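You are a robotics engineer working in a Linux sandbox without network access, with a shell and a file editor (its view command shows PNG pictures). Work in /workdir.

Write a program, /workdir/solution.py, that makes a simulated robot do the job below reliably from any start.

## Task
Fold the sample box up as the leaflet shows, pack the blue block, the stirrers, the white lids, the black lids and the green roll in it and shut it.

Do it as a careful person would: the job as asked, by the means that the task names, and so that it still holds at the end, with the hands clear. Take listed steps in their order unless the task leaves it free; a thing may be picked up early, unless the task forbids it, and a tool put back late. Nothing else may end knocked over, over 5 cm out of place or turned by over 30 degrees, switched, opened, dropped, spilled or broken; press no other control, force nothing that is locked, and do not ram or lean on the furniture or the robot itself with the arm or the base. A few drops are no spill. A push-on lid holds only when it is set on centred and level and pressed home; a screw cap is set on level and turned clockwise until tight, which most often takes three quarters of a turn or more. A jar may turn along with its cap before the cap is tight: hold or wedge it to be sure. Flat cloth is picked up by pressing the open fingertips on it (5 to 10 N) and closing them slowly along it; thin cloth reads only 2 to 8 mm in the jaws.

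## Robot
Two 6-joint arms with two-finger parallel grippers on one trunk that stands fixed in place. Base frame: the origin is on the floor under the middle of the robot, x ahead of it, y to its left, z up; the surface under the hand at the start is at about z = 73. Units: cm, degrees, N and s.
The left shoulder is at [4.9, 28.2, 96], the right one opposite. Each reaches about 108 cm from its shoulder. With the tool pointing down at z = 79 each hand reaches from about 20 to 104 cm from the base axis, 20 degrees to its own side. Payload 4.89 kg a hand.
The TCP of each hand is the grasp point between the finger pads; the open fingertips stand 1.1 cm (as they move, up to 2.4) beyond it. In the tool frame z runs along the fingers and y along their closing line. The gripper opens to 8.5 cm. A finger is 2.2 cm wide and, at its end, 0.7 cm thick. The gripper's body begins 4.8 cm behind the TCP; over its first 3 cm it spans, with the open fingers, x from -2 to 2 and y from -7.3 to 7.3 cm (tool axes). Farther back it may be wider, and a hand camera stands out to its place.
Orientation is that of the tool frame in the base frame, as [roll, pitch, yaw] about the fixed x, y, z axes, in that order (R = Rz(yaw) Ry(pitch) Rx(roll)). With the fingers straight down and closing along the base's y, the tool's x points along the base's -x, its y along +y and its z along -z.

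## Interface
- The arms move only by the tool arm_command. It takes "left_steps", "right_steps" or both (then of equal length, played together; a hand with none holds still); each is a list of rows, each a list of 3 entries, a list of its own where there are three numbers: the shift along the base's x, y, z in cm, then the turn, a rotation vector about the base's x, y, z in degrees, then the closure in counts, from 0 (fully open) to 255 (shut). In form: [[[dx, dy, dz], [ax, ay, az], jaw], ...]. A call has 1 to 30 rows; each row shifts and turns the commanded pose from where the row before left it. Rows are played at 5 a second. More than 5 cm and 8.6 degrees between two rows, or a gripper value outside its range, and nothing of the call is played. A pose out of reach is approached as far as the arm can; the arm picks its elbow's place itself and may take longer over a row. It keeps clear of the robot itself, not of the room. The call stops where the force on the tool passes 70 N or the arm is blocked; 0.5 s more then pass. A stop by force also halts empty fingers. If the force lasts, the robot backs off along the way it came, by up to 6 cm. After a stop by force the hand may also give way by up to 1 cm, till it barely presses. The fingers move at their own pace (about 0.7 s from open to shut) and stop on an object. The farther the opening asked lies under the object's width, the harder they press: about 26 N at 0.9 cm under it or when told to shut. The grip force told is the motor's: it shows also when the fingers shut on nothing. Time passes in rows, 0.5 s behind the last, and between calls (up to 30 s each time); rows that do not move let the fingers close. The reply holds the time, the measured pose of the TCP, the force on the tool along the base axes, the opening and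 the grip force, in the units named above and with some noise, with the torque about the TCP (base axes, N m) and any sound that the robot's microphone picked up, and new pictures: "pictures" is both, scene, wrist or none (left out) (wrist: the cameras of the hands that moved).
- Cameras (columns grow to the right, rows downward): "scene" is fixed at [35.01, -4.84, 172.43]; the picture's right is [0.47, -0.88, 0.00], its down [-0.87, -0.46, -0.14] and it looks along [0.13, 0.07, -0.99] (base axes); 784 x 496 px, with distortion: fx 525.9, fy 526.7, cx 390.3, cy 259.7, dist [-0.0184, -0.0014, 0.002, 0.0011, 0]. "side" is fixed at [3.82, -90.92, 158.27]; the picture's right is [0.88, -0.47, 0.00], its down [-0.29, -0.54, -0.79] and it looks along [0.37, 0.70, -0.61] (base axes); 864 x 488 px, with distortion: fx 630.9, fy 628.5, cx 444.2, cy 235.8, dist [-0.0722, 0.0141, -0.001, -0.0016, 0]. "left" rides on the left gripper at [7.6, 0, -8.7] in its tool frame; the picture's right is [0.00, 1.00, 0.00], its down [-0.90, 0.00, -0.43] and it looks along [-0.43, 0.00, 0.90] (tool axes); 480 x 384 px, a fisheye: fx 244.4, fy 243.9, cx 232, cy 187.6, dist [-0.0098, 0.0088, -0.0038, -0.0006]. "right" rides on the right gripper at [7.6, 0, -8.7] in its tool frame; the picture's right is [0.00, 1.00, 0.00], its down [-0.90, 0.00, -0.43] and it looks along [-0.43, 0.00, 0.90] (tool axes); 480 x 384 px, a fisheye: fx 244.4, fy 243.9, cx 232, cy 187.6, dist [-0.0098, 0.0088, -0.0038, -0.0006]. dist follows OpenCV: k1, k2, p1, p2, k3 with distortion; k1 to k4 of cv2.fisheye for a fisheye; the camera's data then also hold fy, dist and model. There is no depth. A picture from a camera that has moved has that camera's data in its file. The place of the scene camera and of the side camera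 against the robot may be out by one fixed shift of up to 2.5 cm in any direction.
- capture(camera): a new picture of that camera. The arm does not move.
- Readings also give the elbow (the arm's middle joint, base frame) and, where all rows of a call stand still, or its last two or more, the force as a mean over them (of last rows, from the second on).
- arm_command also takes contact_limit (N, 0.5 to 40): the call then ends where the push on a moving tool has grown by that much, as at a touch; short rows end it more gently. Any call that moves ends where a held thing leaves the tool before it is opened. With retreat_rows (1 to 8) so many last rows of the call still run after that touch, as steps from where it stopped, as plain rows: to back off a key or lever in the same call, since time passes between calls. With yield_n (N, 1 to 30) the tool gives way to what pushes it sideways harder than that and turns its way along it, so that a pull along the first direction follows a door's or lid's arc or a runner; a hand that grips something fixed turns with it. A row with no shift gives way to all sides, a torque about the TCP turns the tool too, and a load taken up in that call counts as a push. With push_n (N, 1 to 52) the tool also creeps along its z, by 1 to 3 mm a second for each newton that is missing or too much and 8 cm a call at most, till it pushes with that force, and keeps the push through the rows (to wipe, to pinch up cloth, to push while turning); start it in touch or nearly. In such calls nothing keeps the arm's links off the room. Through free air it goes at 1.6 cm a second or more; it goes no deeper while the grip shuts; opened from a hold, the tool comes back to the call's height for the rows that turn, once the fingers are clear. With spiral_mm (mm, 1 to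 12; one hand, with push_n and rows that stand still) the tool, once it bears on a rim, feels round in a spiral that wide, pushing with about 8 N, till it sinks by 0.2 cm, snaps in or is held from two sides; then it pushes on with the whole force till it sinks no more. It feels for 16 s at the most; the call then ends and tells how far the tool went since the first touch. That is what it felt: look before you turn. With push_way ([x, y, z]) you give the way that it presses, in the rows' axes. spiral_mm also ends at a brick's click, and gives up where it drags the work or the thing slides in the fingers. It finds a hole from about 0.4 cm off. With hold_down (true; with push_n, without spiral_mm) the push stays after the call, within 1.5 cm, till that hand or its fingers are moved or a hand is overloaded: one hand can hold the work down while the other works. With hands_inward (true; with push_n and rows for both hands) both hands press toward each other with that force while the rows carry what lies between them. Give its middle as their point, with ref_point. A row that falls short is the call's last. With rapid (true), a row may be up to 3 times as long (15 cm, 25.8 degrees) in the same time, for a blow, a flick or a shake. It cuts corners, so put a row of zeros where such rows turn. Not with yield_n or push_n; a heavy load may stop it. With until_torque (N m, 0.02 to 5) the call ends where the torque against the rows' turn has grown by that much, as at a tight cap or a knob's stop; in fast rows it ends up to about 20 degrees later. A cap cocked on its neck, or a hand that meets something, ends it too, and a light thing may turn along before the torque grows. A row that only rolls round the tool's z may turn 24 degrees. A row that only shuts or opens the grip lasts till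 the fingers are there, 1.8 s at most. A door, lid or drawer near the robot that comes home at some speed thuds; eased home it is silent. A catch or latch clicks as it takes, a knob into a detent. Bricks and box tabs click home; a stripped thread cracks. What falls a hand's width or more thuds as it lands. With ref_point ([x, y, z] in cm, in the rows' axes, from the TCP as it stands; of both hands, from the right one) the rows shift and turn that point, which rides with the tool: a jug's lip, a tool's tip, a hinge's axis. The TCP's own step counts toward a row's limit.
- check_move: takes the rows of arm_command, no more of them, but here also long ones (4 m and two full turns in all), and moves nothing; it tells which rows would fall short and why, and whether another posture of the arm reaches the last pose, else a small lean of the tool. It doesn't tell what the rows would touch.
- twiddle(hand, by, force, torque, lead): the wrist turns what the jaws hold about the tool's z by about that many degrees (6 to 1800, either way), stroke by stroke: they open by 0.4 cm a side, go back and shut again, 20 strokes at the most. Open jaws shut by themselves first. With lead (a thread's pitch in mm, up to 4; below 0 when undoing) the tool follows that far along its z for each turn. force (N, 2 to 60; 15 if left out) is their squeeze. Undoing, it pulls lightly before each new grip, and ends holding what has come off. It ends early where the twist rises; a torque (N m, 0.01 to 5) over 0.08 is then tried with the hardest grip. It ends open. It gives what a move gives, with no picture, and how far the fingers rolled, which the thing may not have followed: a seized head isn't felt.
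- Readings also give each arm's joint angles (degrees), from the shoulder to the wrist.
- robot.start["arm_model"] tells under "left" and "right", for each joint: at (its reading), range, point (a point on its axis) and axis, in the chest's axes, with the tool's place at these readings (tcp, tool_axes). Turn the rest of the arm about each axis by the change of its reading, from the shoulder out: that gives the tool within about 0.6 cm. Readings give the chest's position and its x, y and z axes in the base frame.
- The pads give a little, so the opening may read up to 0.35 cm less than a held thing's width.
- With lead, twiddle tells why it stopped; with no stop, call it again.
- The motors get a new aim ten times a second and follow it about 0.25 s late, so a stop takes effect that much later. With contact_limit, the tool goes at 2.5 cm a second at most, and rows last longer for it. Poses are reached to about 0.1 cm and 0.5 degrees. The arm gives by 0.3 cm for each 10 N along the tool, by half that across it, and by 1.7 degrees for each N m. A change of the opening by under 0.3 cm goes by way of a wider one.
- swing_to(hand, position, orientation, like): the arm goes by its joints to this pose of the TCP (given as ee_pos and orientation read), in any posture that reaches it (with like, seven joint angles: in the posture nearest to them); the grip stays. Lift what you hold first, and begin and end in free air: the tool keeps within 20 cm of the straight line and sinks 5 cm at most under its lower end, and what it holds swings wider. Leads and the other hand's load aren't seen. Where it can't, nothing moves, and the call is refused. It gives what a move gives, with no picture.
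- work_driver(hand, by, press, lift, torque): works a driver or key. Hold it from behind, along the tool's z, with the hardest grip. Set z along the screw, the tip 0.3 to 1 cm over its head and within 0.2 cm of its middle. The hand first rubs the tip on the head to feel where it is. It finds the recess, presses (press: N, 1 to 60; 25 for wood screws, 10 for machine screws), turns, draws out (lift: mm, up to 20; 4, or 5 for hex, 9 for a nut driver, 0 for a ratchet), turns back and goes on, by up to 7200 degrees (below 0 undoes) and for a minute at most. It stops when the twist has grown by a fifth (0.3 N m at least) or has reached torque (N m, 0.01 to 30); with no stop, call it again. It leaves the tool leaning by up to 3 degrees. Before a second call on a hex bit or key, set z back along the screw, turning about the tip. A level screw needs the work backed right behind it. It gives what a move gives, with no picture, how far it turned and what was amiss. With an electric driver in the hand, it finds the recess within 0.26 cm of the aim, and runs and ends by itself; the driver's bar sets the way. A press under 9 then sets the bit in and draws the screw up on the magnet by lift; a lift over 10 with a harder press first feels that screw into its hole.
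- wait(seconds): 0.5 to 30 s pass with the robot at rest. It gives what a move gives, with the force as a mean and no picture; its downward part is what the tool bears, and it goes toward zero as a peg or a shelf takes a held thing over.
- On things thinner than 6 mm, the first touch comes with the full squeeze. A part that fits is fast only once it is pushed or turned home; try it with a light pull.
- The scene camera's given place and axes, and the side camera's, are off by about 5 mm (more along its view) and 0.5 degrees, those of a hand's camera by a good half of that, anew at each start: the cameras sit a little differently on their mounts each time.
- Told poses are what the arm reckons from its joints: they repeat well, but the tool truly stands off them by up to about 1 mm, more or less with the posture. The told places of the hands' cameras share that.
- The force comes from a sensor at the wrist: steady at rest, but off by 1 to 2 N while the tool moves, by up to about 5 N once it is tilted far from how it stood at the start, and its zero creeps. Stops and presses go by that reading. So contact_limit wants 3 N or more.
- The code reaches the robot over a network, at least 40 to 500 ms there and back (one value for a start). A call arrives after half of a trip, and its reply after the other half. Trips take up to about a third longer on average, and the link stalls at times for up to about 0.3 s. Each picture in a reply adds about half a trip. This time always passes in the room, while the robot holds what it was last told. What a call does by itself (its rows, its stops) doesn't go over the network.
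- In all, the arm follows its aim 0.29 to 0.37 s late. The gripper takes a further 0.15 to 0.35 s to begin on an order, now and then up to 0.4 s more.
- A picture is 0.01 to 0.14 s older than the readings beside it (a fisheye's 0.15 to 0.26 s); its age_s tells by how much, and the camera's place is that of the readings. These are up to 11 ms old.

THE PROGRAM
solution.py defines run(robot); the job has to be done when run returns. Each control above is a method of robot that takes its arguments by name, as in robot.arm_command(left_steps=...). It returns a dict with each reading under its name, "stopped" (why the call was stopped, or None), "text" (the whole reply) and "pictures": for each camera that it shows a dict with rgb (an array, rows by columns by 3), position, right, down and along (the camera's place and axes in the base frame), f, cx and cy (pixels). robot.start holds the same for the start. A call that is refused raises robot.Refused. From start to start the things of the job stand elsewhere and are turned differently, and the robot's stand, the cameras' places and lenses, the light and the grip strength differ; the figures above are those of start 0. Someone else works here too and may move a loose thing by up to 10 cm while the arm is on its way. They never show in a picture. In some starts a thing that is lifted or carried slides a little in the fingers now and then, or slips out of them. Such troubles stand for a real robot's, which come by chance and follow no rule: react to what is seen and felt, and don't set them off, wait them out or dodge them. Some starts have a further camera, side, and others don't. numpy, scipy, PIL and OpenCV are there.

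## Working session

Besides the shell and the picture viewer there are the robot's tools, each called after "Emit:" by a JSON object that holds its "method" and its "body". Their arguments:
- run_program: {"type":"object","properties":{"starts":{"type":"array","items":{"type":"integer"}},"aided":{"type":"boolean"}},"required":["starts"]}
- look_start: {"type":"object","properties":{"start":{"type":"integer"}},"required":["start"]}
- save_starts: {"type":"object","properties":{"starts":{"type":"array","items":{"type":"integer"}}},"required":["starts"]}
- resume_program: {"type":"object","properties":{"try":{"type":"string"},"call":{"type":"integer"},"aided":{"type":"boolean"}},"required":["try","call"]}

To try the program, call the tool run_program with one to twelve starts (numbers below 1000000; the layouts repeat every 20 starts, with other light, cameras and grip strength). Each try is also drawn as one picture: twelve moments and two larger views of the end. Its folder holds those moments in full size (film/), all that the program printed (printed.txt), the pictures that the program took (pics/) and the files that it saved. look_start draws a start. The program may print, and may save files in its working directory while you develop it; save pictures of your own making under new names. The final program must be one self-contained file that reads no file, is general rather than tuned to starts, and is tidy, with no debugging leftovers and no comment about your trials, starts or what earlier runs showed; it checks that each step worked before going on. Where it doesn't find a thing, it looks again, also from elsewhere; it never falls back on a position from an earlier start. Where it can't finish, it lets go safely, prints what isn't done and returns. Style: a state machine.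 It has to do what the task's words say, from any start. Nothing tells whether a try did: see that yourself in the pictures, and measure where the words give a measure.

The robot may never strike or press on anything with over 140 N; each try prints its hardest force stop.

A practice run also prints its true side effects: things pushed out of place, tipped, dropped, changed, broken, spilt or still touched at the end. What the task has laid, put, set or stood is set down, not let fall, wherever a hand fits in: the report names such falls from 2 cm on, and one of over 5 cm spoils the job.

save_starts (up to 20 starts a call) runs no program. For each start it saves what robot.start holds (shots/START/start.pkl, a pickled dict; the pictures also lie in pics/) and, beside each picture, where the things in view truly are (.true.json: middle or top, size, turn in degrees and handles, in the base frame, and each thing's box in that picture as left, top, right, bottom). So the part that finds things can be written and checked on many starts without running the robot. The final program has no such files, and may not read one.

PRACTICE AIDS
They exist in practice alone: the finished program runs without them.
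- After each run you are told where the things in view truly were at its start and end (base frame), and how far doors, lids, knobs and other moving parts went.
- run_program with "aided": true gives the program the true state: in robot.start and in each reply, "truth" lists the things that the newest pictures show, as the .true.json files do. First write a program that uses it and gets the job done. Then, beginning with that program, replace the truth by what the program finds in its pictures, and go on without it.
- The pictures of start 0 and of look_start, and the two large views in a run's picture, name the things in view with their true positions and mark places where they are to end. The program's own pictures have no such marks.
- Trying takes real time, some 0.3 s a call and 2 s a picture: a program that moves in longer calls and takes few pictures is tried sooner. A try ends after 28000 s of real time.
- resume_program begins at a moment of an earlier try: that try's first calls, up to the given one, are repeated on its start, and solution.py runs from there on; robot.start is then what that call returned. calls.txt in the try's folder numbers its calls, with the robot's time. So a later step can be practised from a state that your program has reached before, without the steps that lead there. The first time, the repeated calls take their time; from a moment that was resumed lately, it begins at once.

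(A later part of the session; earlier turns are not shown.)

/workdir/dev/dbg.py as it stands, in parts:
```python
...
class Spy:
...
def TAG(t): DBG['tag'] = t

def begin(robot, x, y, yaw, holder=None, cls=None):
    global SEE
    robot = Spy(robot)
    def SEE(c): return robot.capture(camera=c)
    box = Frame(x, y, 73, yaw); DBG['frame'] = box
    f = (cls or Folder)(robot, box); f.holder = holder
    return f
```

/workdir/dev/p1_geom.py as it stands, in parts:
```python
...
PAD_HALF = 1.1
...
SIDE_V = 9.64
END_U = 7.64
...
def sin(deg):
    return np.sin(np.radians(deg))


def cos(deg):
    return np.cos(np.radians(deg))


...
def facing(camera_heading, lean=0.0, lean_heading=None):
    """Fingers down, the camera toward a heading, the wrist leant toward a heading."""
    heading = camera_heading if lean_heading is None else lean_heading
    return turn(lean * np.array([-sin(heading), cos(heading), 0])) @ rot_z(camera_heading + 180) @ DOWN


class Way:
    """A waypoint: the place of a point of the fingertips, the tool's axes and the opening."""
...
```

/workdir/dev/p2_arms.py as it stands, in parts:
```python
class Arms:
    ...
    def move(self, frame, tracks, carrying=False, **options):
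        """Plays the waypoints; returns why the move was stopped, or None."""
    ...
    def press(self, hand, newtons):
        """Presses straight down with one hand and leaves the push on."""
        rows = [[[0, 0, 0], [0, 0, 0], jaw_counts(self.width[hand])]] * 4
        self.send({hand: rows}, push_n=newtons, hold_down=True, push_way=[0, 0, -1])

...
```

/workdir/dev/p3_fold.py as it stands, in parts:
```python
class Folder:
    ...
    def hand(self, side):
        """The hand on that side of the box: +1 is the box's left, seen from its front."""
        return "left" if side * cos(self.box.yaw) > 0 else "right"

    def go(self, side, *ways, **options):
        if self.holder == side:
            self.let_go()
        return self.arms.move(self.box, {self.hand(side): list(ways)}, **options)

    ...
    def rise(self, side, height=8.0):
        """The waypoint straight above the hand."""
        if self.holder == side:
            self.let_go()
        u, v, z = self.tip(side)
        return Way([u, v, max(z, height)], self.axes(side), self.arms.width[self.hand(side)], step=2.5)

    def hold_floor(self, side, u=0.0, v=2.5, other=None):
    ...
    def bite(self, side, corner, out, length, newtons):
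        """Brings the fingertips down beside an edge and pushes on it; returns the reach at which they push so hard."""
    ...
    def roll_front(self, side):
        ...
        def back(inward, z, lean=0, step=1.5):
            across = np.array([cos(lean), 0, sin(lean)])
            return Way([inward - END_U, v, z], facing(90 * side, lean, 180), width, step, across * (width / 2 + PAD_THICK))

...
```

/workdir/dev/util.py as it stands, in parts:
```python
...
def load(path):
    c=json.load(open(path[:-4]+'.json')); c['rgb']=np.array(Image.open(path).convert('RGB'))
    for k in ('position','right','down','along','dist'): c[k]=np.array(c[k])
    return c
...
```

```bash
cd /workdir; ls; ls dev runs; cat dev/p1_geom.py dev/p2_arms.py
```

```text
B
L
__pycache__
dev
pics
runs
shots
solution.py
start0
dev:
base.py
base2.py
dbg.py
e1.py
e2.py
e3.py
e4.py
e5.py
p1_geom.py
p2_arms.py
p3_fold.py
util.py

runs:
002_start4
003_start4
004_start4
005_start4
006_start4
007_start4
008_start4
009_start4
import re

import cv2
import numpy as np
from scipy.spatial.transform import Rotation

HANDS = ("left", "right")
DOWN = np.diag([-1.0, 1.0, -1.0])
OPEN = 8.5
PAD_HALF = 1.1
PAD_THICK = 0.75
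GIVE = 0.034

CARD = 0.3
MID = CARD / 2
WALL = 4.72
SIDE_V = 9.64
END_U = 7.64
EAR_U = 7.32


def sin(deg):
    return np.sin(np.radians(deg))


def cos(deg):
    return np.cos(np.radians(deg))


def turn(vector):
    return Rotation.from_rotvec(np.radians(vector)).as_matrix()


def rot_x(deg):
    return turn([deg, 0, 0])


def rot_y(deg):
    return turn([0, deg, 0])


def rot_z(deg):
    return turn([0, 0, deg])


def tip_reach(width):
    """How far the fingertips stand beyond the TCP at this opening."""
    return np.sqrt(5.75 ** 2 - (width / 2 - 0.57) ** 2) - 3.3


def jaw_counts(width):
    return int(np.clip(round(255 * (1 - width / OPEN)), 0, 255))


def facing(camera_heading, lean=0.0, lean_heading=None):
    """Fingers down, the camera toward a heading, the wrist leant toward a heading."""
    heading = camera_heading if lean_heading is None else lean_heading
    return turn(lean * np.array([-sin(heading), cos(heading), 0])) @ rot_z(camera_heading + 180) @ DOWN


class Way:
    """A waypoint: the place of a point of the fingertips, the tool's axes and the opening."""

    def __init__(self, point, axes, width, step=4.0, offset=(0, 0, 0), rest=0):
        self.axes = axes
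        self.tcp = np.asarray(point, float) - np.asarray(offset, float) - axes[:, 2] * tip_reach(width)
        self.width, self.step, self.rest = width, step, rest


class Frame:
    """A level frame on the table."""

    def __init__(self, x, y, z, yaw):
        self.origin, self.yaw, self.axes = np.array([x, y, z], float), yaw, rot_z(yaw)

    def to_base(self, points):
        return self.origin + np.asarray(points, float) @ self.axes.T

    def to_local(self, points):
        return (np.asarray(points, float) - self.origin) @ self.axes


class Failed(Exception):
    pass


class Arms:
    """Turns waypoints into rows and keeps track of what the arms were last told."""

    def __init__(self, robot):
        self.robot = robot
        self.reading = robot.start
        self.aim = {hand: self.pose(hand) for hand in HANDS}
        self.width = {hand: min(OPEN, self.opening(hand)) for hand in HANDS}
        self.heard = ""

    def pose(self, hand):
        axes = Rotation.from_euler("xyz", self.reading[hand + "_orientation"], degrees=True).as_matrix()
        return np.array(self.reading[hand + "_ee_pos"], float), axes

    def opening(self, hand):
        return self.reading[hand + "_grip_width"]

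    def force(self, hand):
        return np.array(self.reading[hand + "_ft_force"], float)

    def tip(self, hand):
        tcp, axes = self.pose(hand)
        return tcp + axes[:, 2] * tip_reach(min(OPEN, self.opening(hand)))

    def send(self, rows, **options):
        self.reading = self.robot.arm_command(**{hand + "_steps": r for hand, r in rows.items()}, **options)
        self.heard += self.reading["text"]
        if self.reading["stopped"]:
            self.aim = {hand: self.pose(hand) for hand in HANDS}
        return self.reading["stopped"]

    def sample(self, frame, tracks):
        """One pose and opening for each row and hand; the hands' waypoints are reached together."""
        poses = {hand: [] for hand in tracks}
        now = {hand: self.aim[hand] for hand in tracks}
        for k in range(max(map(len, tracks.values()))):
            legs, count, rest = {}, 1, 0
            for hand, track in tracks.items():
                way = track[min(k, len(track) - 1)]
                tcp, axes = frame.to_base(way.tcp), frame.axes @ way.axes
                shift = tcp - now[hand][0]
                spin = Rotation.from_matrix(axes @ now[hand][1].T).as_rotvec(degrees=True)
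                count = max(count, np.linalg.norm(shift) / way.step, np.linalg.norm(spin) / 8.0)
                rest = max(rest, way.rest if k < len(track) else 0)
                legs[hand] = (*now[hand], shift, spin, way.width)
                now[hand] = (tcp, axes)
            count = int(np.ceil(count - 1e-6))
            for hand, (tcp, axes, shift, spin, width) in legs.items():
                for part in np.minimum(np.arange(1, count + rest + 1) / count, 1.0):
                    poses[hand].append((tcp + part * shift, turn(part * spin) @ axes, width))
        return poses

    def rows_along(self, poses):
        """Rows from the present aim through the poses, with the number of the pose each row heads for."""
        rows, index = {hand: [] for hand in poses}, []
        now = dict(self.aim)
        for k in range(len(next(iter(poses.values())))):
            legs = {}
            for hand, track in poses.items():
                tcp, axes, width = track[k]
                spin = Rotation.from_matrix(axes @ now[hand][1].T).as_rotvec(degrees=True)
                legs[hand] = (tcp - now[hand][0], spin, width)
                now[hand] = (tcp, axes)
            count = int(max(max(np.linalg.norm(s) / 4.9, np.linalg.norm(w) / 8.5) for s, w, _ in legs.values())) + 1
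            for hand, (shift, spin, width) in legs.items():
                rows[hand] += [[(shift / count).tolist(), (spin / count).tolist(), jaw_counts(width)]] * count
            index += [k] * count
        return rows, index

    def move(self, frame, tracks, carrying=False, **options):
        """Plays the waypoints; returns why the move was stopped, or None."""
        poses = self.sample(frame, tracks)
        while next(iter(poses.values())):
            rows, index = self.rows_along(poses)
            count = max(n for n in range(1, min(30, len(index)) + 1) if n == len(index) or index[n] != index[n - 1])
            stopped = self.send({hand: r[:count] for hand, r in rows.items()}, **options)
            done = index[count - 1]
            if stopped:
                row = re.search(r"row (\d+)", stopped)
                done = index[min(int(row.group(1)), count) - 1] if row else done
            for hand, track in poses.items():
                self.width[hand] = track[done][2]
                if not stopped:
                    short = f"{hand} hand out of reach" in self.reading["text"]
                    self.aim[hand] = self.pose(hand) if short else track[done][:2]
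            if stopped and (carrying or "left the tool" not in stopped):
                return stopped
            poses = {hand: track[min(done + 1, len(track) - bool(stopped)):] for hand, track in poses.items()}
        return None

    def settle(self, hand):
        """Takes the measured pose of a hand in free air as its aim, if the two have drifted apart."""
        if np.linalg.norm(self.pose(hand)[0] - self.aim[hand][0]) > 0.2:
            self.aim[hand] = self.pose(hand)

    def press(self, hand, newtons):
        """Presses straight down with one hand and leaves the push on."""
        rows = [[[0, 0, 0], [0, 0, 0], jaw_counts(self.width[hand])]] * 4
        self.send({hand: rows}, push_n=newtons, hold_down=True, push_way=[0, 0, -1])

    def unpress(self, hand):
        """After a kept push the aim lies below the tool by what the arm gives."""
        tcp, axes = self.pose(hand)
        self.aim[hand] = (tcp - [0, 0, GIVE * max(0.0, self.force(hand)[2])], self.aim[hand][1])

    def wait(self, seconds):
        self.reading = self.robot.wait(seconds=seconds)
```

```bash
cd /workdir; cat dev/p3_fold.py dev/dbg.py dev/e4.py B L; cat dev/base.py dev/util.py
```

```text
class Folder:
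    def __init__(self, robot, box):
        self.robot, self.arms, self.box = robot, Arms(robot), box
        self.holder = None

    def hand(self, side):
        """The hand on that side of the box: +1 is the box's left, seen from its front."""
        return "left" if side * cos(self.box.yaw) > 0 else "right"

    def go(self, side, *ways, **options):
        if self.holder == side:
            self.let_go()
        return self.arms.move(self.box, {self.hand(side): list(ways)}, **options)

    def tip(self, side):
        return self.box.to_local(self.arms.tip(self.hand(side)))

    def axes(self, side):
        return self.box.axes.T @ self.arms.aim[self.hand(side)][1]

    def felt(self, side):
        return self.arms.force(self.hand(side)) @ self.box.axes

    def let_go(self):
        self.arms.unpress(self.hand(self.holder))
        self.holder = None

    def rise(self, side, height=8.0):
        """The waypoint straight above the hand."""
        if self.holder == side:
            self.let_go()
        u, v, z = self.tip(side)
        return Way([u, v, max(z, height)], self.axes(side), self.arms.width[self.hand(side)], step=2.5)

    def hold_floor(self, side, u=0.0, v=2.5, other=None):
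        axes = facing(90 * side, 10)
        tracks = {self.hand(side): [self.rise(side), Way([u, v * side, 8], axes, OPEN),
                                    Way([u, v * side, CARD + 0.4], axes, OPEN, step=2.5)]}
        if other is not None:
            tracks[self.hand(-side)] = [self.rise(-side), other]
        self.arms.move(self.box, tracks)
        for hand in tracks:
            self.arms.settle(hand)
        TAG('press')
        self.arms.press(self.hand(side), 26)
        self.holder = side

    def bite(self, side, corner, out, length, newtons):
        """Brings the fingertips down beside an edge and pushes on it; returns the reach at which they push so hard."""
        reach = length - newtons / 30
        TAG('edge')
        self.go(side, corner(length + 0.7, 1.0, 3.0), corner(length + 0.7, -0.05, 0.6), corner(reach, -0.05, 0.5, 1))
        for _ in range(3):
            missing = newtons - self.felt(side) @ out
            if missing < 4:
                return reach - missing / 30
            reach -= missing / 30
            self.go(side, corner(reach, -0.05, 0.5, 1))
        raise Failed("the fingers found no edge to lift")

    def fold_flap(self, side, hinge, heading, length, angle, width=OPEN, dwell=2.0):
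        """Lifts a flat flap by friction on its edge, gets under it and bends it over."""
        out, axes = np.array([cos(heading), sin(heading), 0]), facing(heading)

        def corner(reach, z, step=1.0, rest=0):
            return Way(np.array([*hinge, z]) + reach * out, axes, width, step, -PAD_HALF * out, rest)

        tight = self.bite(side, corner, out, length, 16)
        arc = [corner((tight + a / 400) * cos(a), (tight + a / 400) * sin(a)) for a in range(8, 65, 8)]
        TAG('lift')
        self.go(side, *arc)
        SEE(self.hand(side))
        drop = 1.2
        under = [corner(length + 0.6, 0.9 * length + 0.4, 2.0), corner(length + 0.6, 0.5, 2.0)]
        arc = [corner(length * cos(a) + 0.1, max(0.5, length * sin(a) - drop)) for a in (25, 37, 49, 61, 75)]
        radius = length - drop
        over = [corner(radius * cos(a) + MID * sin(a), radius * sin(a) + MID - MID * cos(a)) for a in np.linspace(90, angle, 5)]
        over[-1].rest = round(5 * dwell)
        TAG('over')
        self.go(side, *under, *arc, *over)
        TAG('back')
        self.go(side, corner(0, radius + 0.3, 1.5), corner(length * 0.6, 8, 3.0))

    def raise_front(self, side):
        out, hinge, length = np.array([-1.0, 0, 0]), np.array([-END_U, 0, 0]), 9.96
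        axes = facing(180)

        def corner(reach, z, step=1.6, rest=0):
            return Way(hinge + [-reach, 0, z], axes, 4.5, step, -PAD_HALF * out, rest)

        self.go(side, self.rise(side), corner(length + 0.9, 8, 4.0))
        tight = self.bite(side, corner, out, length, 15)
        for grp in ((3,7),(12,),(18,),(26,34),(42,50,58)):
            TAG('lift')
            self.go(side, *[corner((tight - a / 300) * cos(a), (tight - a / 300) * sin(a)) for a in grp])
            SEE(self.hand(side))
        self.go(side, corner(length + 1.2, 10, 2.5))
        SEE(self.hand(side))

    def roll_front(self, side):
        width, v = 4.5, 3.0 * side
        upright = facing(90 * side)

        def back(inward, z, lean=0, step=1.5):
            across = np.array([cos(lean), 0, sin(lean)])
            return Way([inward - END_U, v, z], facing(90 * side, lean, 180), width, step, across * (width / 2 + PAD_THICK))

        rise = [back(-10.0 * cos(a) - 0.1, 10.0 * sin(a) - 1.3, max(0, a - 45) / 3) for a in (25, 35, 45, 55, 65, 77)]
        over = [back(0.1 + 4.3 * sin(a) + a / 450, 4.9 + 4.0 * cos(a) + a / 200, min(25, 13 + a / 4), 1.0) for a in range(0, 91, 15)]
        TAG('up')
        self.go(side, back(-10.7, 10, 0, 4.0), back(-10.7, 3.0, 0, 3.0), *rise, over[0])
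        SEE('side')
        TAG('over')
        self.go(side, *over[1:4])
        SEE('side')
        self.go(side, *over[4:])
        SEE('side')
        TAG('down')
        self.go(side, Way([1.75 - END_U, v, 3.0], upright, 3.7, 0.7), Way([0.9 - END_U, v, 2.0], upright, 3.7, 0.7))
        SEE('side')
        TAG('pinch')
        self.go(side, Way([0.35 - END_U, v, 1.8], upright, 3.7, 0.7), Way([0.35 - END_U, v, 1.8], upright, 0.3, rest=5))
        SEE('side')
        TAG('off')
        self.go(side, Way([0.35 - END_U, v, 1.8], upright, 3.7, rest=3), Way([0.35 - END_U, v, 8], upright, 3.7, 2.5))
        SEE('side')

    def fold_side(self, side):
        self.hold_floor(-side, other=Way([0, side * 16.2, 8], facing(90 * side), OPEN))
        self.fold_flap(side, (0, side * SIDE_V), 90 * side, WALL, 137, dwell=2)

    def fold_ear(self, side, end, lean):
        """Sweeps the ear round with the inner finger, then pinches it to its side wall."""
        axes, width, z = facing(180), 5.0, 2.3
        wall = SIDE_V + 3.3 * np.tan(np.radians(lean))

        def inner(along, inward, z, step=1.2):
            point = [end * (EAR_U + along), side * (wall - inward), z]
            return Way(point, axes, width, step, [0, -side * (width + PAD_THICK) / 2, 0])

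        arc = [inner(3.9 * cos(a), 3.9 * sin(a), z) for a in range(-15, 121, 15)]
        pinch = [end * (EAR_U - 3.0), side * (SIDE_V - 0.2), z]
        TAG('sweep')
        self.go(side, self.rise(side), inner(3.9, -2.2, 8, 4.0), inner(3.9, -2.2, z, 2.5), *arc, Way(pinch, axes, width, 1.0),
                Way(pinch, axes, 1.4, rest=5))
        TAG('off')
        self.go(side, Way(pinch, axes, width, rest=4), *arc[:-4:-1], inner(0.3, 3.9, 8, 2.5))
        SEE(self.hand(side))


np.set_printoptions(suppress=True, precision=2)
def LOG(*a):
    with open('log.txt', 'a') as f: print(*a, file=f)
SHORT={'right side':'RS','left side':'LS','right front ear':'RFE','left front ear':'LFE','right back ear':'RBE','left back ear':'LBE','front wall':'FW','wall top':'WT','inner wall':'IW','back wall':'BW','lid':'LID','lid flap':'FLAP','right lid wing':'RW','left lid wing':'LW'}
DBG = {'n': 0, 'frame': Frame(0, 0, 73, 0), 'tag': '', 'box': None}
def truth_line(r):
    o = []; d = {}
    for t in r.get('truth', []):
        if t['name'] == 'sample box':
            o.insert(0, f"box{t['centre']} yaw{t['yaw']+90} tilt{t['tilt']}"); DBG['box'] = t
        elif 'now' in t and t['name'][11:] in SHORT: d[SHORT[t['name'][11:]]] = t['now']
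    return ' '.join(o + [f'{k}={d[k]:.0f}' for k in SHORT.values() if k in d and abs(d[k]) > 1.5])
class Spy:
    def __init__(s, robot): s.r = robot; s.start = robot.start; s.Refused = robot.Refused
    def __getattr__(s, name):
        def call(**kw):
            r = getattr(s.r, name)(**kw); DBG['n'] += 1; F = DBG['frame']
            o = f"[{DBG['n']}] {DBG['tag']}"; DBG['tag'] = ''
            if name == 'capture': o += f" SEE {kw['camera']} " + truth_line(r)
            elif name == 'check_move': o += ' check ' + r['text'][:200]
            else:
                o += f" t={r['t']}"
                for h in HANDS:
                    R = Rotation.from_euler('xyz', r[h+'_orientation'], degrees=True).as_matrix(); w = r[h+'_grip_width']
                    p = F.to_local(np.array(r[h+'_ee_pos']) + R[:, 2]*tip_reach(min(w, OPEN))); f = np.array(r[h+'_ft_force']) @ F.axes
                    if h+'_steps' in kw or name != 'arm_command': o += f" | {h[0].upper()} {p[0]:.2f},{p[1]:.2f},{p[2]:.2f} F{f[0]:.0f},{f[1]:.0f},{f[2]:.0f} w{w:.2f}"
                    elif abs(f[2]) > 3: o += f" | {h[0]} {f[2]:.0f}N"
                o += ' ' + ' '.join(l[:120] for l in r['text'].split('\n') if not l.startswith(('t:', 'left_', 'right_', 'chest', 'left joints', 'right joints')))
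                if r.get('pictures'): o += ' ' + truth_line(r)
            LOG(o)
            return r
        return call
def TAG(t): DBG['tag'] = t

def begin(robot, x, y, yaw, holder=None, cls=None):
    global SEE
    robot = Spy(robot)
    def SEE(c): return robot.capture(camera=c)
    box = Frame(x, y, 73, yaw); DBG['frame'] = box
    f = (cls or Folder)(robot, box); f.holder = holder
    return f
def run(robot):
    f=begin(robot,42.65,1.2,0.8,1)
    f.raise_front(-1)
    f.roll_front(-1)
#!/bin/bash
cd /workdir; cat dev/p[0-9]_*.py dev/dbg.py dev/$1.py > solution.py; python3 -m py_compile solution.py; date
#!/bin/bash
d=$(ls -d /workdir/runs/* | tail -${1:-1} | head -1); date; echo $d; cat $d/printed.txt | tail -20; cat $d/log.txt
import numpy as np, cv2
from scipy.spatial.transform import Rotation as Rot

def rpy(o): return Rot.from_euler('xyz', o, degrees=True).as_matrix()
def rv(v): return Rot.from_rotvec(np.radians(v)).as_matrix()
DOWN = np.diag([-1., 1., -1.])
def unit(v):
    v = np.asarray(v, float); return v/np.linalg.norm(v)

def project(cam, P):
    P = np.asarray(P, float) - np.asarray(cam['position'])
    x, y, z = P @ np.asarray(cam['right']), P @ np.asarray(cam['down']), P @ np.asarray(cam['along'])
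    d = cam['dist']
    if cam['model'] == 'fisheye':
        r = np.hypot(x, y) + 1e-9
        th = np.arctan2(r, z); t2 = th*th
        s = th*(1+t2*(d[0]+t2*(d[1]+t2*(d[2]+t2*d[3]))))/r
        u, v = x*s, y*s
    else:
        x, y = x/z, y/z
        r2 = x*x+y*y
        k = 1+r2*(d[0]+r2*(d[1]+r2*d[4]))
        u = x*k+2*d[2]*x*y+d[3]*(r2+2*x*x)
        v = y*k+d[2]*(r2+2*y*y)+2*d[3]*x*y
    return np.stack([cam['f']*u+cam['cx'], cam['fy']*v+cam['cy']], -1)

def plane_view(cam, origin, ex, ey, w, h, res):
    i, j = np.meshgrid(np.arange(w), np.arange(h))
    P = np.asarray(origin, float) + res*(i[..., None]*np.asarray(ex, float)+j[..., None]*np.asarray(ey, float))
    uv = project(cam, P).astype(np.float32)
    return cv2.remap(cam['rgb'], uv[..., 0], uv[..., 1], cv2.INTER_CUBIC)

class Bot:
    def __init__(s, robot):
        s.r = robot; s.last = robot.start
        s.jaw = {h: int(np.clip(round(255*(1-s.last[h+'_grip_width']/8.52)),0,255)) for h in ('left', 'right')}
        s.cmd = {h: s.pose(h) for h in ('left', 'right')}
    def pose(s, h): return np.array(s.last[h+'_ee_pos'], float), rpy(s.last[h+'_orientation'])
    def move(s, h, p, R, jaw=None, step=4., ang=8., **kw):
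        p0, R0 = s.cmd[h]
        if jaw is not None: s.jaw[h] = jaw
        d = np.asarray(p, float)-p0; w = np.degrees(Rot.from_matrix(R@R0.T).as_rotvec())
        n = max(1, int(np.ceil(max(np.linalg.norm(d)/step, np.linalg.norm(w)/ang))))
        rows = [[list(d/n), list(w/n), s.jaw[h]]]*n
        for k in range(0, n, 30):
            s.last = s.r.arm_command(**{h+'_steps': rows[k:k+30]}, **kw)
        s.cmd[h] = (np.asarray(p, float), R)
        return s.last
import sys, json, glob, os; sys.path.insert(0,'/workdir/dev')
import numpy as np, cv2
from PIL import Image
from base import project, plane_view
def load(path):
    c=json.load(open(path[:-4]+'.json')); c['rgb']=np.array(Image.open(path).convert('RGB'))
    for k in ('position','right','down','along','dist'): c[k]=np.array(c[k])
    return c
def montage(ims, cols, out, scale=1, labels=None):
    ims=[np.array(Image.open(i).convert('RGB')) if isinstance(i,str) else i for i in ims]
    ims=[cv2.resize(i,None,fx=scale,fy=scale,interpolation=cv2.INTER_CUBIC if scale>1 else cv2.INTER_AREA) for i in ims]
    h=max(i.shape[0] for i in ims); w=max(i.shape[1] for i in ims)
    rows=-(-len(ims)//cols); W=np.zeros((rows*h,cols*w,3),np.uint8)
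    for k,i in enumerate(ims):
        i=np.ascontiguousarray(i)
        if labels: cv2.putText(i,str(labels[k]),(4,16),0,0.55,(255,255,0),1,cv2.LINE_AA)
        W[k//cols*h:k//cols*h+i.shape[0],k%cols*w:k%cols*w+i.shape[1]]=i
    Image.fromarray(W).save(out)
```

```bash
cd /workdir; ./L; ls runs/009_start4 runs/009_start4/pics runs/009_start4/film; cat runs/008_start4/log.txt
```

```text
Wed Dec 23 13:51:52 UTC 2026
/workdir/runs/009_start4
[1]  t=64.5 | l 27N | R -19.61,-0.07,8.02 F-1,1,-0 w4.55 
[2] edge t=67.0 | l 25N | R -18.55,-0.01,0.01 F-13,1,5 w4.55 
[3] lift t=68.2 | l 25N | R -18.39,-0.06,0.98 F-10,-0,0 w4.55 
[4]  SEE right box[42.8, 1.2, 73.1] yaw1.0 tilt0 RS=68 LS=71 RFE=88 LFE=93 FW=4 WT=2 IW=2
[5] lift t=69.3 | l 25N | R -18.22,-0.09,1.85 F-10,0,0 w4.55 
[6]  SEE right box[42.9, 1.2, 73.1] yaw1.0 tilt0 RS=68 LS=71 RFE=88 LFE=93 FW=6 WT=5 IW=5
[7] lift t=70.4 | l 25N | R -17.94,-0.09,2.84 F-10,-1,1 w4.55 
[8]  SEE right box[42.9, 1.2, 73.1] yaw1.0 tilt0 RS=68 LS=71 RFE=88 LFE=93 FW=8 WT=9 IW=8
[9] lift t=71.7 | l 24N | R -16.71,-0.05,5.12 F-9,-1,2 w4.55 
[10]  SEE right box[42.9, 1.2, 73.1] yaw1.0 tilt0 RS=68 LS=71 RFE=88 LFE=93 FW=17 WT=17 IW=14
[11] lift t=73.2 | l 25N | R -13.58,0.01,7.79 F-1,0,-0 w4.55 
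[12]  SEE right box[42.9, 1.2, 73.1] yaw1.0 tilt0 RS=68 LS=71 RFE=88 LFE=93 FW=2 WT=2
[13]  t=74.7 | l 25N | R -19.93,-0.04,10.01 F-0,0,0 w4.55 
[14]  SEE right box[42.9, 1.2, 73.1] yaw1.0 tilt0 RS=68 LS=71 RFE=88 LFE=93 FW=2 WT=2
[15] up t=81.6 | l 25N | R -10.44,-3.00,8.23 F-1,-1,0 w4.55 
[16]  SEE side box[42.9, 1.1, 73.1] yaw1.0 tilt0 RS=68 LS=71 RFE=88 LFE=93 FW=2 WT=2
[17] over t=83.7 | l 25N | R -7.16,-3.00,6.78 F-0,-0,0 w4.55 
[18]  SEE side box[42.9, 1.1, 73.1] yaw1.0 tilt0 RS=68 LS=71 RFE=88 LFE=93 FW=2 WT=2
[19]  t=85.6 | l 25N | R -5.76,-3.03,4.13 F-0,0,1 w4.55 
[20]  SEE side box[42.9, 1.1, 73.1] yaw1.0 tilt0 RS=68 LS=71 RFE=88 LFE=93 FW=2 WT=2
[21] down t=87.8 | l 25N | R -6.70,-3.03,2.05 F0,-0,1 w3.77 
[22]  SEE side box[42.9, 1.1, 73.1] yaw1.0 tilt0 RS=68 LS=71 RFE=88 LFE=93 FW=2 WT=2
[23] pinch t=90.1 | l 25N | R -7.26,-2.99,1.84 F-0,-1,0 w0.29 
[24]  SEE side box[42.9, 1.1, 73.1] yaw1.0 tilt0 RS=68 LS=71 RFE=88 LFE=93 FW=2 WT=2
[25] off t=92.4 | l 25N | R -7.32,-3.01,7.96 F0,0,0 w3.69 
[26]  SEE side box[42.9, 1.1, 73.1] yaw1.0 tilt0 RS=68 LS=71 RFE=88 LFE=93 FW=2 WT=2
runs/009_start4:
calls.txt
film
film.png
log.txt
pics
printed.txt
solution.py

runs/009_start4/film:
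00_0s.png
01_6s.png
02_17s.png
03_23s.png
04_28s.png
05_34s.png
06_53s.png
07_60s.png
08_67s.png
09_73s.png
10_88s.png
11_93s.png

runs/009_start4/pics:
037_right.json
037_right.png
039_right.json
039_right.png
041_right.json
041_right.png
043_right.json
043_right.png
046_right.json
046_right.png
048_right.json
048_right.png
051_side.json
051_side.png
053_side.json
053_side.png
055_side.json
055_side.png
058_side.json
058_side.png
060_side.json
060_side.png
062_side.json
062_side.png
[1]  t=4.0 | L -0.02,2.47,0.70 F0,0,1 w8.53 | R -0.05,-16.19,8.06 F0,0,-0 w8.53 
[2] press t=5.6 | L 0.01,2.44,0.38 F-5,-0,26 w8.55 
[3] edge t=8.2 | l 26N | R -0.07,-15.34,0.00 F-0,-14,1 w8.53 
[4] lift t=10.5 | l 26N | R -0.08,-12.82,4.19 F-1,-9,8 w8.55 
[5]  SEE right box[42.5, 1.3, 73.1] yaw1.0 tilt0 RS=63
[6] over t=16.8 | l 26N | R -0.09,-8.25,2.86 F-1,-1,3 w8.53 
[7] back t=18.4 | l 26N | R -0.14,-13.61,8.04 F-0,0,0 w8.53 
[8]  t=21.4 | L -0.07,16.06,7.89 F0,-0,0 w8.53 | R -0.12,-2.55,0.83 F-0,0,0 w8.53 
[9] press t=22.9 | R -0.07,-2.51,0.38 F-6,-2,26 w8.55 
[10] edge t=25.5 | L -0.03,15.45,-0.02 F1,20,4 w8.53 | r 26N 
[11] lift t=27.9 | L -0.02,12.84,4.22 F1,8,7 w8.55 | r 26N 
[12]  SEE left box[42.6, 1.1, 73.1] yaw1.0 tilt0 RS=72 LS=65
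[13] over t=34.2 | L -0.11,8.34,2.71 F1,6,2 w8.53 | r 26N 
[14] back t=35.8 | L -0.12,13.46,7.93 F0,-0,-1 w8.53 | r 25N 
[15] sweep t=43.5 | L -4.42,9.39,2.22 F1,0,1 w1.40 | r 25N 
[16]  t=45.1 | L -4.42,9.39,2.22 F1,0,1 w1.40 | r 25N 
[17] off t=48.0 | L -7.79,9.23,7.94 F0,0,-0 w4.97 | r 25N 
[18]  SEE left box[42.6, 1.2, 73.1] yaw1.0 tilt0 RS=72 LS=71 LFE=93
[19]  t=52.8 | L 0.91,3.44,0.73 F1,0,0 w8.53 | R -11.10,-13.97,7.81 F-1,0,-0 w4.99 
[20] press t=54.3 | L 0.96,3.40,0.39 F-5,3,24 w8.55 
[21] sweep t=59.7 | l 26N | R -4.39,-9.41,2.31 F0,0,0 w1.43 
[22] off t=62.7 | l 26N | R -7.67,-9.27,8.02 F-1,1,-1 w5.04 
[23]  SEE right box[42.7, 1.2, 73.1] yaw1.0 tilt0 RS=68 LS=71 RFE=88 LFE=93
[24]  t=64.6 | l 27N | R -19.78,0.02,8.03 F-0,1,-0 w8.53 
[25] edge t=67.2 | l 26N | R -18.79,0.06,0.01 F-3,0,-0 w8.53 
[26]  t=68.3 | l 26N | R -18.76,0.04,0.01 F-9,1,1 w8.53 
[27] lift t=70.9 | l 26N | R -13.82,-0.04,8.10 F-1,1,-1 w8.53 
[28]  SEE right box[42.7, 1.2, 73.1] yaw1.0 tilt0 RS=68 LS=71 RFE=88 LFE=93 FW=4
[29]  t=72.4 | l 25N | R -20.31,-0.02,10.05 F-0,0,-0 w8.53 
[30]  SEE right box[42.7, 1.2, 73.1] yaw1.0 tilt0 RS=68 LS=71 RFE=88 LFE=93 FW=4
[31] up t=75.9 | l 25N | R -22.26,-3.00,8.14 F-1,-0,1 w4.52 right hand out of reach, approached as far as the arm can: row 13 (row 13: the arm would meet the robot's body; short by
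[32]  SEE side box[42.7, 1.2, 73.1] yaw1.0 tilt0 RS=68 LS=71 RFE=88 LFE=93 FW=4
[33] over t=78.0 | l 25N | R -19.16,-2.94,7.20 F-1,-0,1 w4.52 
[34]  SEE side box[42.7, 1.2, 73.1] yaw1.0 tilt0 RS=68 LS=71 RFE=88 LFE=93 FW=4
[35]  t=79.9 | l 25N | R -17.77,-2.93,4.63 F-1,-0,1 w4.52 
[36]  SEE side box[42.7, 1.2, 73.1] yaw1.0 tilt0 RS=68 LS=71 RFE=88 LFE=93 FW=4
[37] down t=82.0 | l 25N | R -18.73,-2.97,2.54 F0,0,-0 w3.72 
[38]  SEE side box[42.7, 1.2, 73.1] yaw1.0 tilt0 RS=68 LS=71 RFE=88 LFE=93 FW=4
[39] pinch t=84.3 | l 26N | R -19.28,-2.95,2.34 F0,0,0 w0.29 
[40]  SEE side box[42.7, 1.2, 73.1] yaw1.0 tilt0 RS=68 LS=71 RFE=88 LFE=93 FW=4
[41] off t=86.6 | l 26N | R -19.31,-2.97,8.57 F-1,-0,-1 w3.69 
[42]  SEE side box[42.7, 1.2, 73.1] yaw1.0 tilt0 RS=68 LS=71 RFE=88 LFE=93 FW=4
```

View /workdir/start0/pics/000_scene.png

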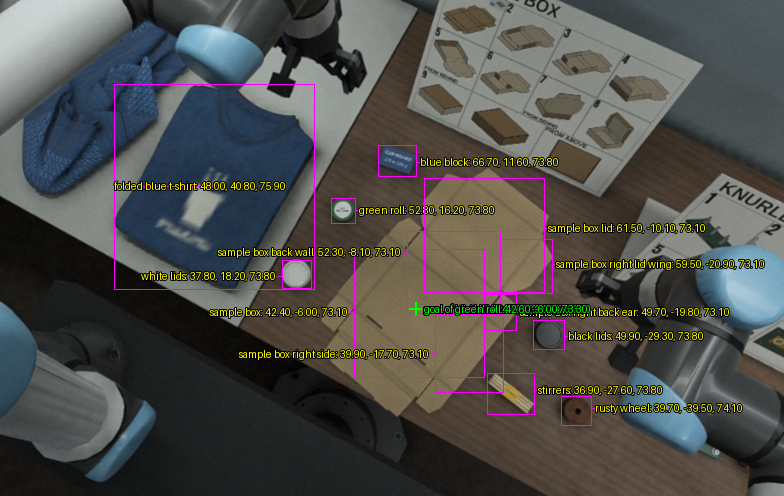

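View /workdir/runs/009_start4/film.png

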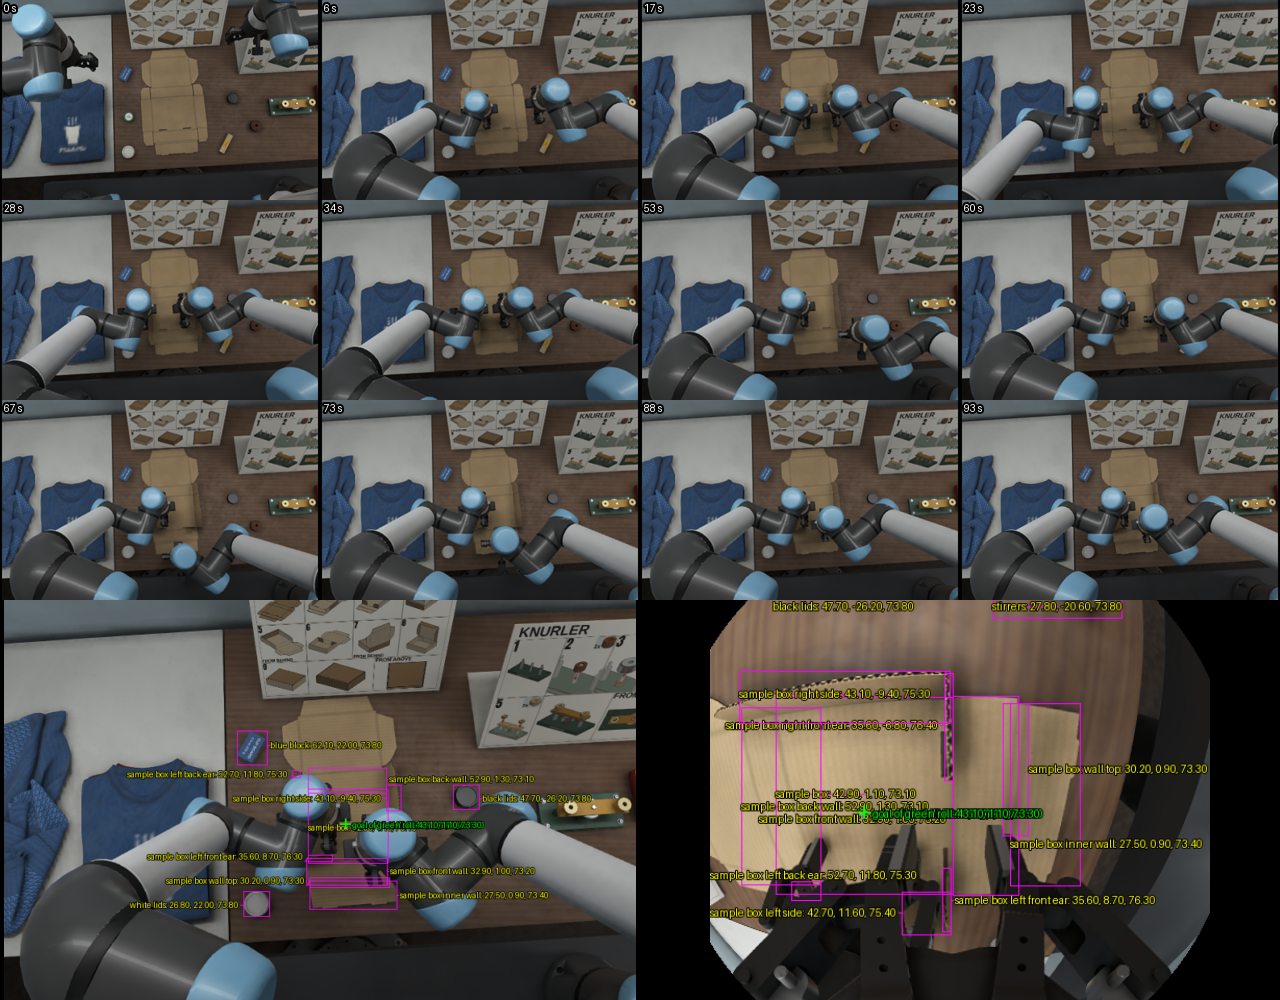

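```bash
cd /workdir; python3 -c "
import json
d=json.load(open('shots/4/pics/000_scene.true.json'))
for t in d if isinstance(d,list) else d['things']: print(t)
"; ls shots/4/pics pics; cat runs/009_start4/calls.txt | head -70
```

```text
{'name': 'sample box', 'centre': [42.5, 1.1, 73.1], 'size': [19.3, 15.3, 0.3], 'yaw': -89.0, 'tilt': 0, 'foot_top_z': [73.0, 73.3], 'box': [369, 236, 483, 327]}
{'name': 'blue block', 'centre': [62.1, 22.0, 73.8], 'size': [6.5, 4.0, 1.6], 'yaw': 149.0, 'tilt': 0, 'foot_top_z': [73.0, 74.6], 'box': [289, 162, 326, 204]}
{'name': 'sample box inside', 'top': [42.7, 1.1, 73.3], 'size': [16.6, 11.6], 'yaw': -89.0}
{'name': 'stirrers', 'centre': [27.8, -20.6, 73.8], 'size': [9.0, 2.3, 1.7], 'yaw': 146.0, 'tilt': 0, 'foot_top_z': [73.0, 74.7], 'box': [537, 331, 573, 381]}
{'name': 'white lids', 'centre': [26.8, 22.0, 73.8], 'size': [5.4, 5.4, 1.7], 'yaw': -41.0, 'tilt': 0, 'foot_top_z': [73.0, 74.7], 'box': [297, 361, 329, 392]}
{'name': 'black lids', 'centre': [47.7, -26.2, 73.8], 'size': [5.4, 5.4, 1.7], 'yaw': 142.0, 'tilt': 0, 'foot_top_z': [73.0, 74.7], 'box': [557, 229, 589, 259]}
{'name': 'green roll', 'centre': [42.0, 21.1, 73.8], 'size': [4.5, 4.5, 1.7], 'yaw': -106.0, 'tilt': 0, 'foot_top_z': [73.0, 74.7], 'box': [302, 277, 328, 302]}
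{'name': 'sample box right lid wing', 'centre': [62.5, -9.6, 73.1], 'handles': [[63.6, -10.9, 73.1]], 'moves': 'turns', 'axis': [-1.0, -0.01, 0.0], 'pivot': [62.2, -7.8, 73.1], 'now': 0.0, 'shut_open': [90.0, 0.0], 'box': [462, 143, 488, 208]}
{'name': 'sample box right back ear', 'centre': [52.6, -10.7, 73.1], 'handles': [[54.6, -10.3, 73.1]], 'moves': 'turns', 'axis': [0.01, -1.0, 0.0], 'pivot': [50.0, -10.8, 73.1], 'now': 0.0, 'shut_open': [90.0, 0.0], 'box': [473, 208, 499, 238]}
{'name': 'leaflet', 'centre': [68.6, -51.5, 86.3], 'size': [42.0, 19.3, 26.5], 'yaw': -90.0, 'tilt': 0, 'foot_top_z': [73.0, 99.5], 'box': [574, 20, 803, 185]}
{'name': 'folded blue t-shirt', 'centre': [43.1, 45.8, 75.9], 'size': [28.6, 37.2, 2.0], 'yaw': -89.0, 'tilt': 0, 'foot_top_z': [74.6, 77.1], 'box': [96, 196, 257, 405]}
{'name': 'leaflet', 'centre': [83.7, -2.2, 86.3], 'size': [42.0, 19.3, 26.5], 'yaw': -90.0, 'tilt': 0, 'foot_top_z': [73.0, 99.5], 'box': [303, -5, 563, 123]}
{'name': 'folded red t-shirt', 'centre': [43.8, 46.1, 73.9], 'size': [28.6, 37.2, 2.0], 'yaw': -91.0, 'tilt': 0, 'foot_top_z': [72.6, 75.2], 'box': [94, 198, 254, 394]}
{'name': 'sample box right side', 'centre': [42.7, -10.9, 73.1], 'moves': 'turns', 'axis': [-1.0, -0.01, 0.0], 'pivot': [42.6, -8.5, 73.1], 'now': 0.0, 'shut_open': [90.0, 0.0], 'box': [475, 236, 509, 318]}
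{'name': 'brass thumb nut', 'centre': [42.7, -45.7, 79.9], 'size': [3.0, 3.0, 1.6], 'yaw': -90.0, 'tilt': 0, 'foot_top_z': [79.1, 80.7], 'box': [692, 248, 712, 267]}
{'name': 'sample box lid', 'centre': [62.0, 1.4, 73.1], 'moves': 'turns', 'axis': [0.01, -1.0, 0.0], 'pivot': [54.9, 1.3, 73.1], 'now': 0.0, 'shut_open': [90.0, 0.0], 'box': [365, 139, 470, 219]}
pics:

shots/4/pics:
000_left.json
000_left.png
000_left.true.json
000_right.json
000_right.png
000_right.true.json
000_scene.json
000_scene.png
000_scene.true.json
000_side.json
000_side.png
000_side.true.json
1 4.0 s arm_command
2 5.6 s arm_command
3 8.2 s arm_command
4 10.5 s arm_command
5 10.6 s capture
6 16.8 s arm_command
7 18.4 s arm_command
8 21.4 s arm_command
9 22.9 s arm_command
10 25.5 s arm_command
11 27.9 s arm_command
12 28.0 s capture
13 34.2 s arm_command
14 35.8 s arm_command
15 43.5 s arm_command
16 45.1 s arm_command
17 48.0 s arm_command
18 48.1 s capture
19 52.8 s arm_command
20 54.3 s arm_command
21 59.7 s arm_command
22 62.7 s arm_command
23 64.5 s arm_command
24 67.0 s arm_command
25 68.2 s arm_command
26 68.3 s capture
27 69.3 s arm_command
28 69.4 s capture
29 70.4 s arm_command
30 70.5 s capture
31 71.7 s arm_command
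32 71.8 s capture
33 73.2 s arm_command
34 73.3 s capture
35 74.7 s arm_command
36 74.8 s capture
37 81.6 s arm_command
38 81.7 s capture
39 83.7 s arm_command
40 83.8 s capture
41 85.6 s arm_command
42 85.7 s capture
43 87.8 s arm_command
44 87.8 s capture
45 90.1 s arm_command
46 90.1 s capture
47 92.4 s arm_command
48 92.4 s capture
```

```bash
cd /workdir; python3 - <<'E'
s=open('dev/p3_fold.py').read()
a=s.index('    def raise_front'); b=s.index('    def roll_front')
new='''    def lift_wall(self, side, end, angle=72):
        """Lifts the front or back wall by friction on its side edge."""
        out, radius = np.array([0, side, 0.0]), 4.0

        def edge(reach, z, step=1.0, rest=0, a=0):
            lean = max(0, a - 45) * 0.6 if end > 0 else 0
            point = [end * (END_U + radius * cos(a)), side * reach, z + radius * sin(a)]
            return Way(point, facing(90 * side, lean, 180), 0.2, step, -PAD_HALF * out, rest)

        self.hold_floor(-side, u=end * 1.0, v=1.5, newtons=42, other=edge(SIDE_V + 0.9, 8, 4.0))
        tight = self.bite(side, edge, out, SIDE_V, 19)
        arc = [edge(tight, 0, 0.7, a=a) for a in np.linspace(0, angle, 9)[1:]]
        arc[-1].rest = 3
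        TAG('lift')
        self.go(side, *arc)
        SEE('side')
        self.go(side, edge(SIDE_V + 1.0, 0, 1.0, a=angle), edge(SIDE_V + 5.0, 5, 3.0, a=angle))

    def clamp_side(self, side, u, other=None):
        """Takes a side wall upright between the fingers and presses the floor beside it."""
        axes = facing(0, 15)
        tracks = {self.hand(side): [self.rise(side), Way([u, side * (SIDE_V + 0.5), 8], axes, 5.0),
                                    Way([u, side * (SIDE_V + 0.5), 1.5], axes, 5.0, 2.5),
                                    Way([u, side * SIDE_V, 1.0], axes, 0.6, 1.0, rest=3)]}
        if other is not None:
            tracks[self.hand(-side)] = [self.rise(-side), other]
        self.arms.move(self.box, tracks)
        TAG('clamp')
        self.arms.press(self.hand(side), 30)
        self.holder = side

'''
s=s[:a]+new+s[b:]
s=s.replace("def hold_floor(self, side, u=0.0, v=2.5, other=None):","def hold_floor(self, side, u=0.0, v=2.5, other=None, newtons=26):").replace("self.arms.press(self.hand(side), 26)","self.arms.press(self.hand(side), newtons)")
s=s.replace("width, v = 4.5, 3.0 * side","width, v = 4.5, 0.0")
s=s.replace("self.go(side, back(-10.7, 10, 0, 4.0), back(-10.7, 3.0, 0, 3.0), *rise, over[0])","self.clamp_side(-side, 3.0, back(-10.9, 10, 0, 4.0))\n        SEE('side')\n        self.go(side, back(-10.7, 3.0, 0, 3.0), *rise, over[0])")
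open('dev/p3_fold.py','w').write(s)
E
cat > dev/e4.py <<'E'
def run(robot):
    f=begin(robot,42.7,1.2,0.9,1)
    f.lift_wall(-1,-1)
    f.roll_front(-1)
E
./B e4
```

```text
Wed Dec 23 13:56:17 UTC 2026
```

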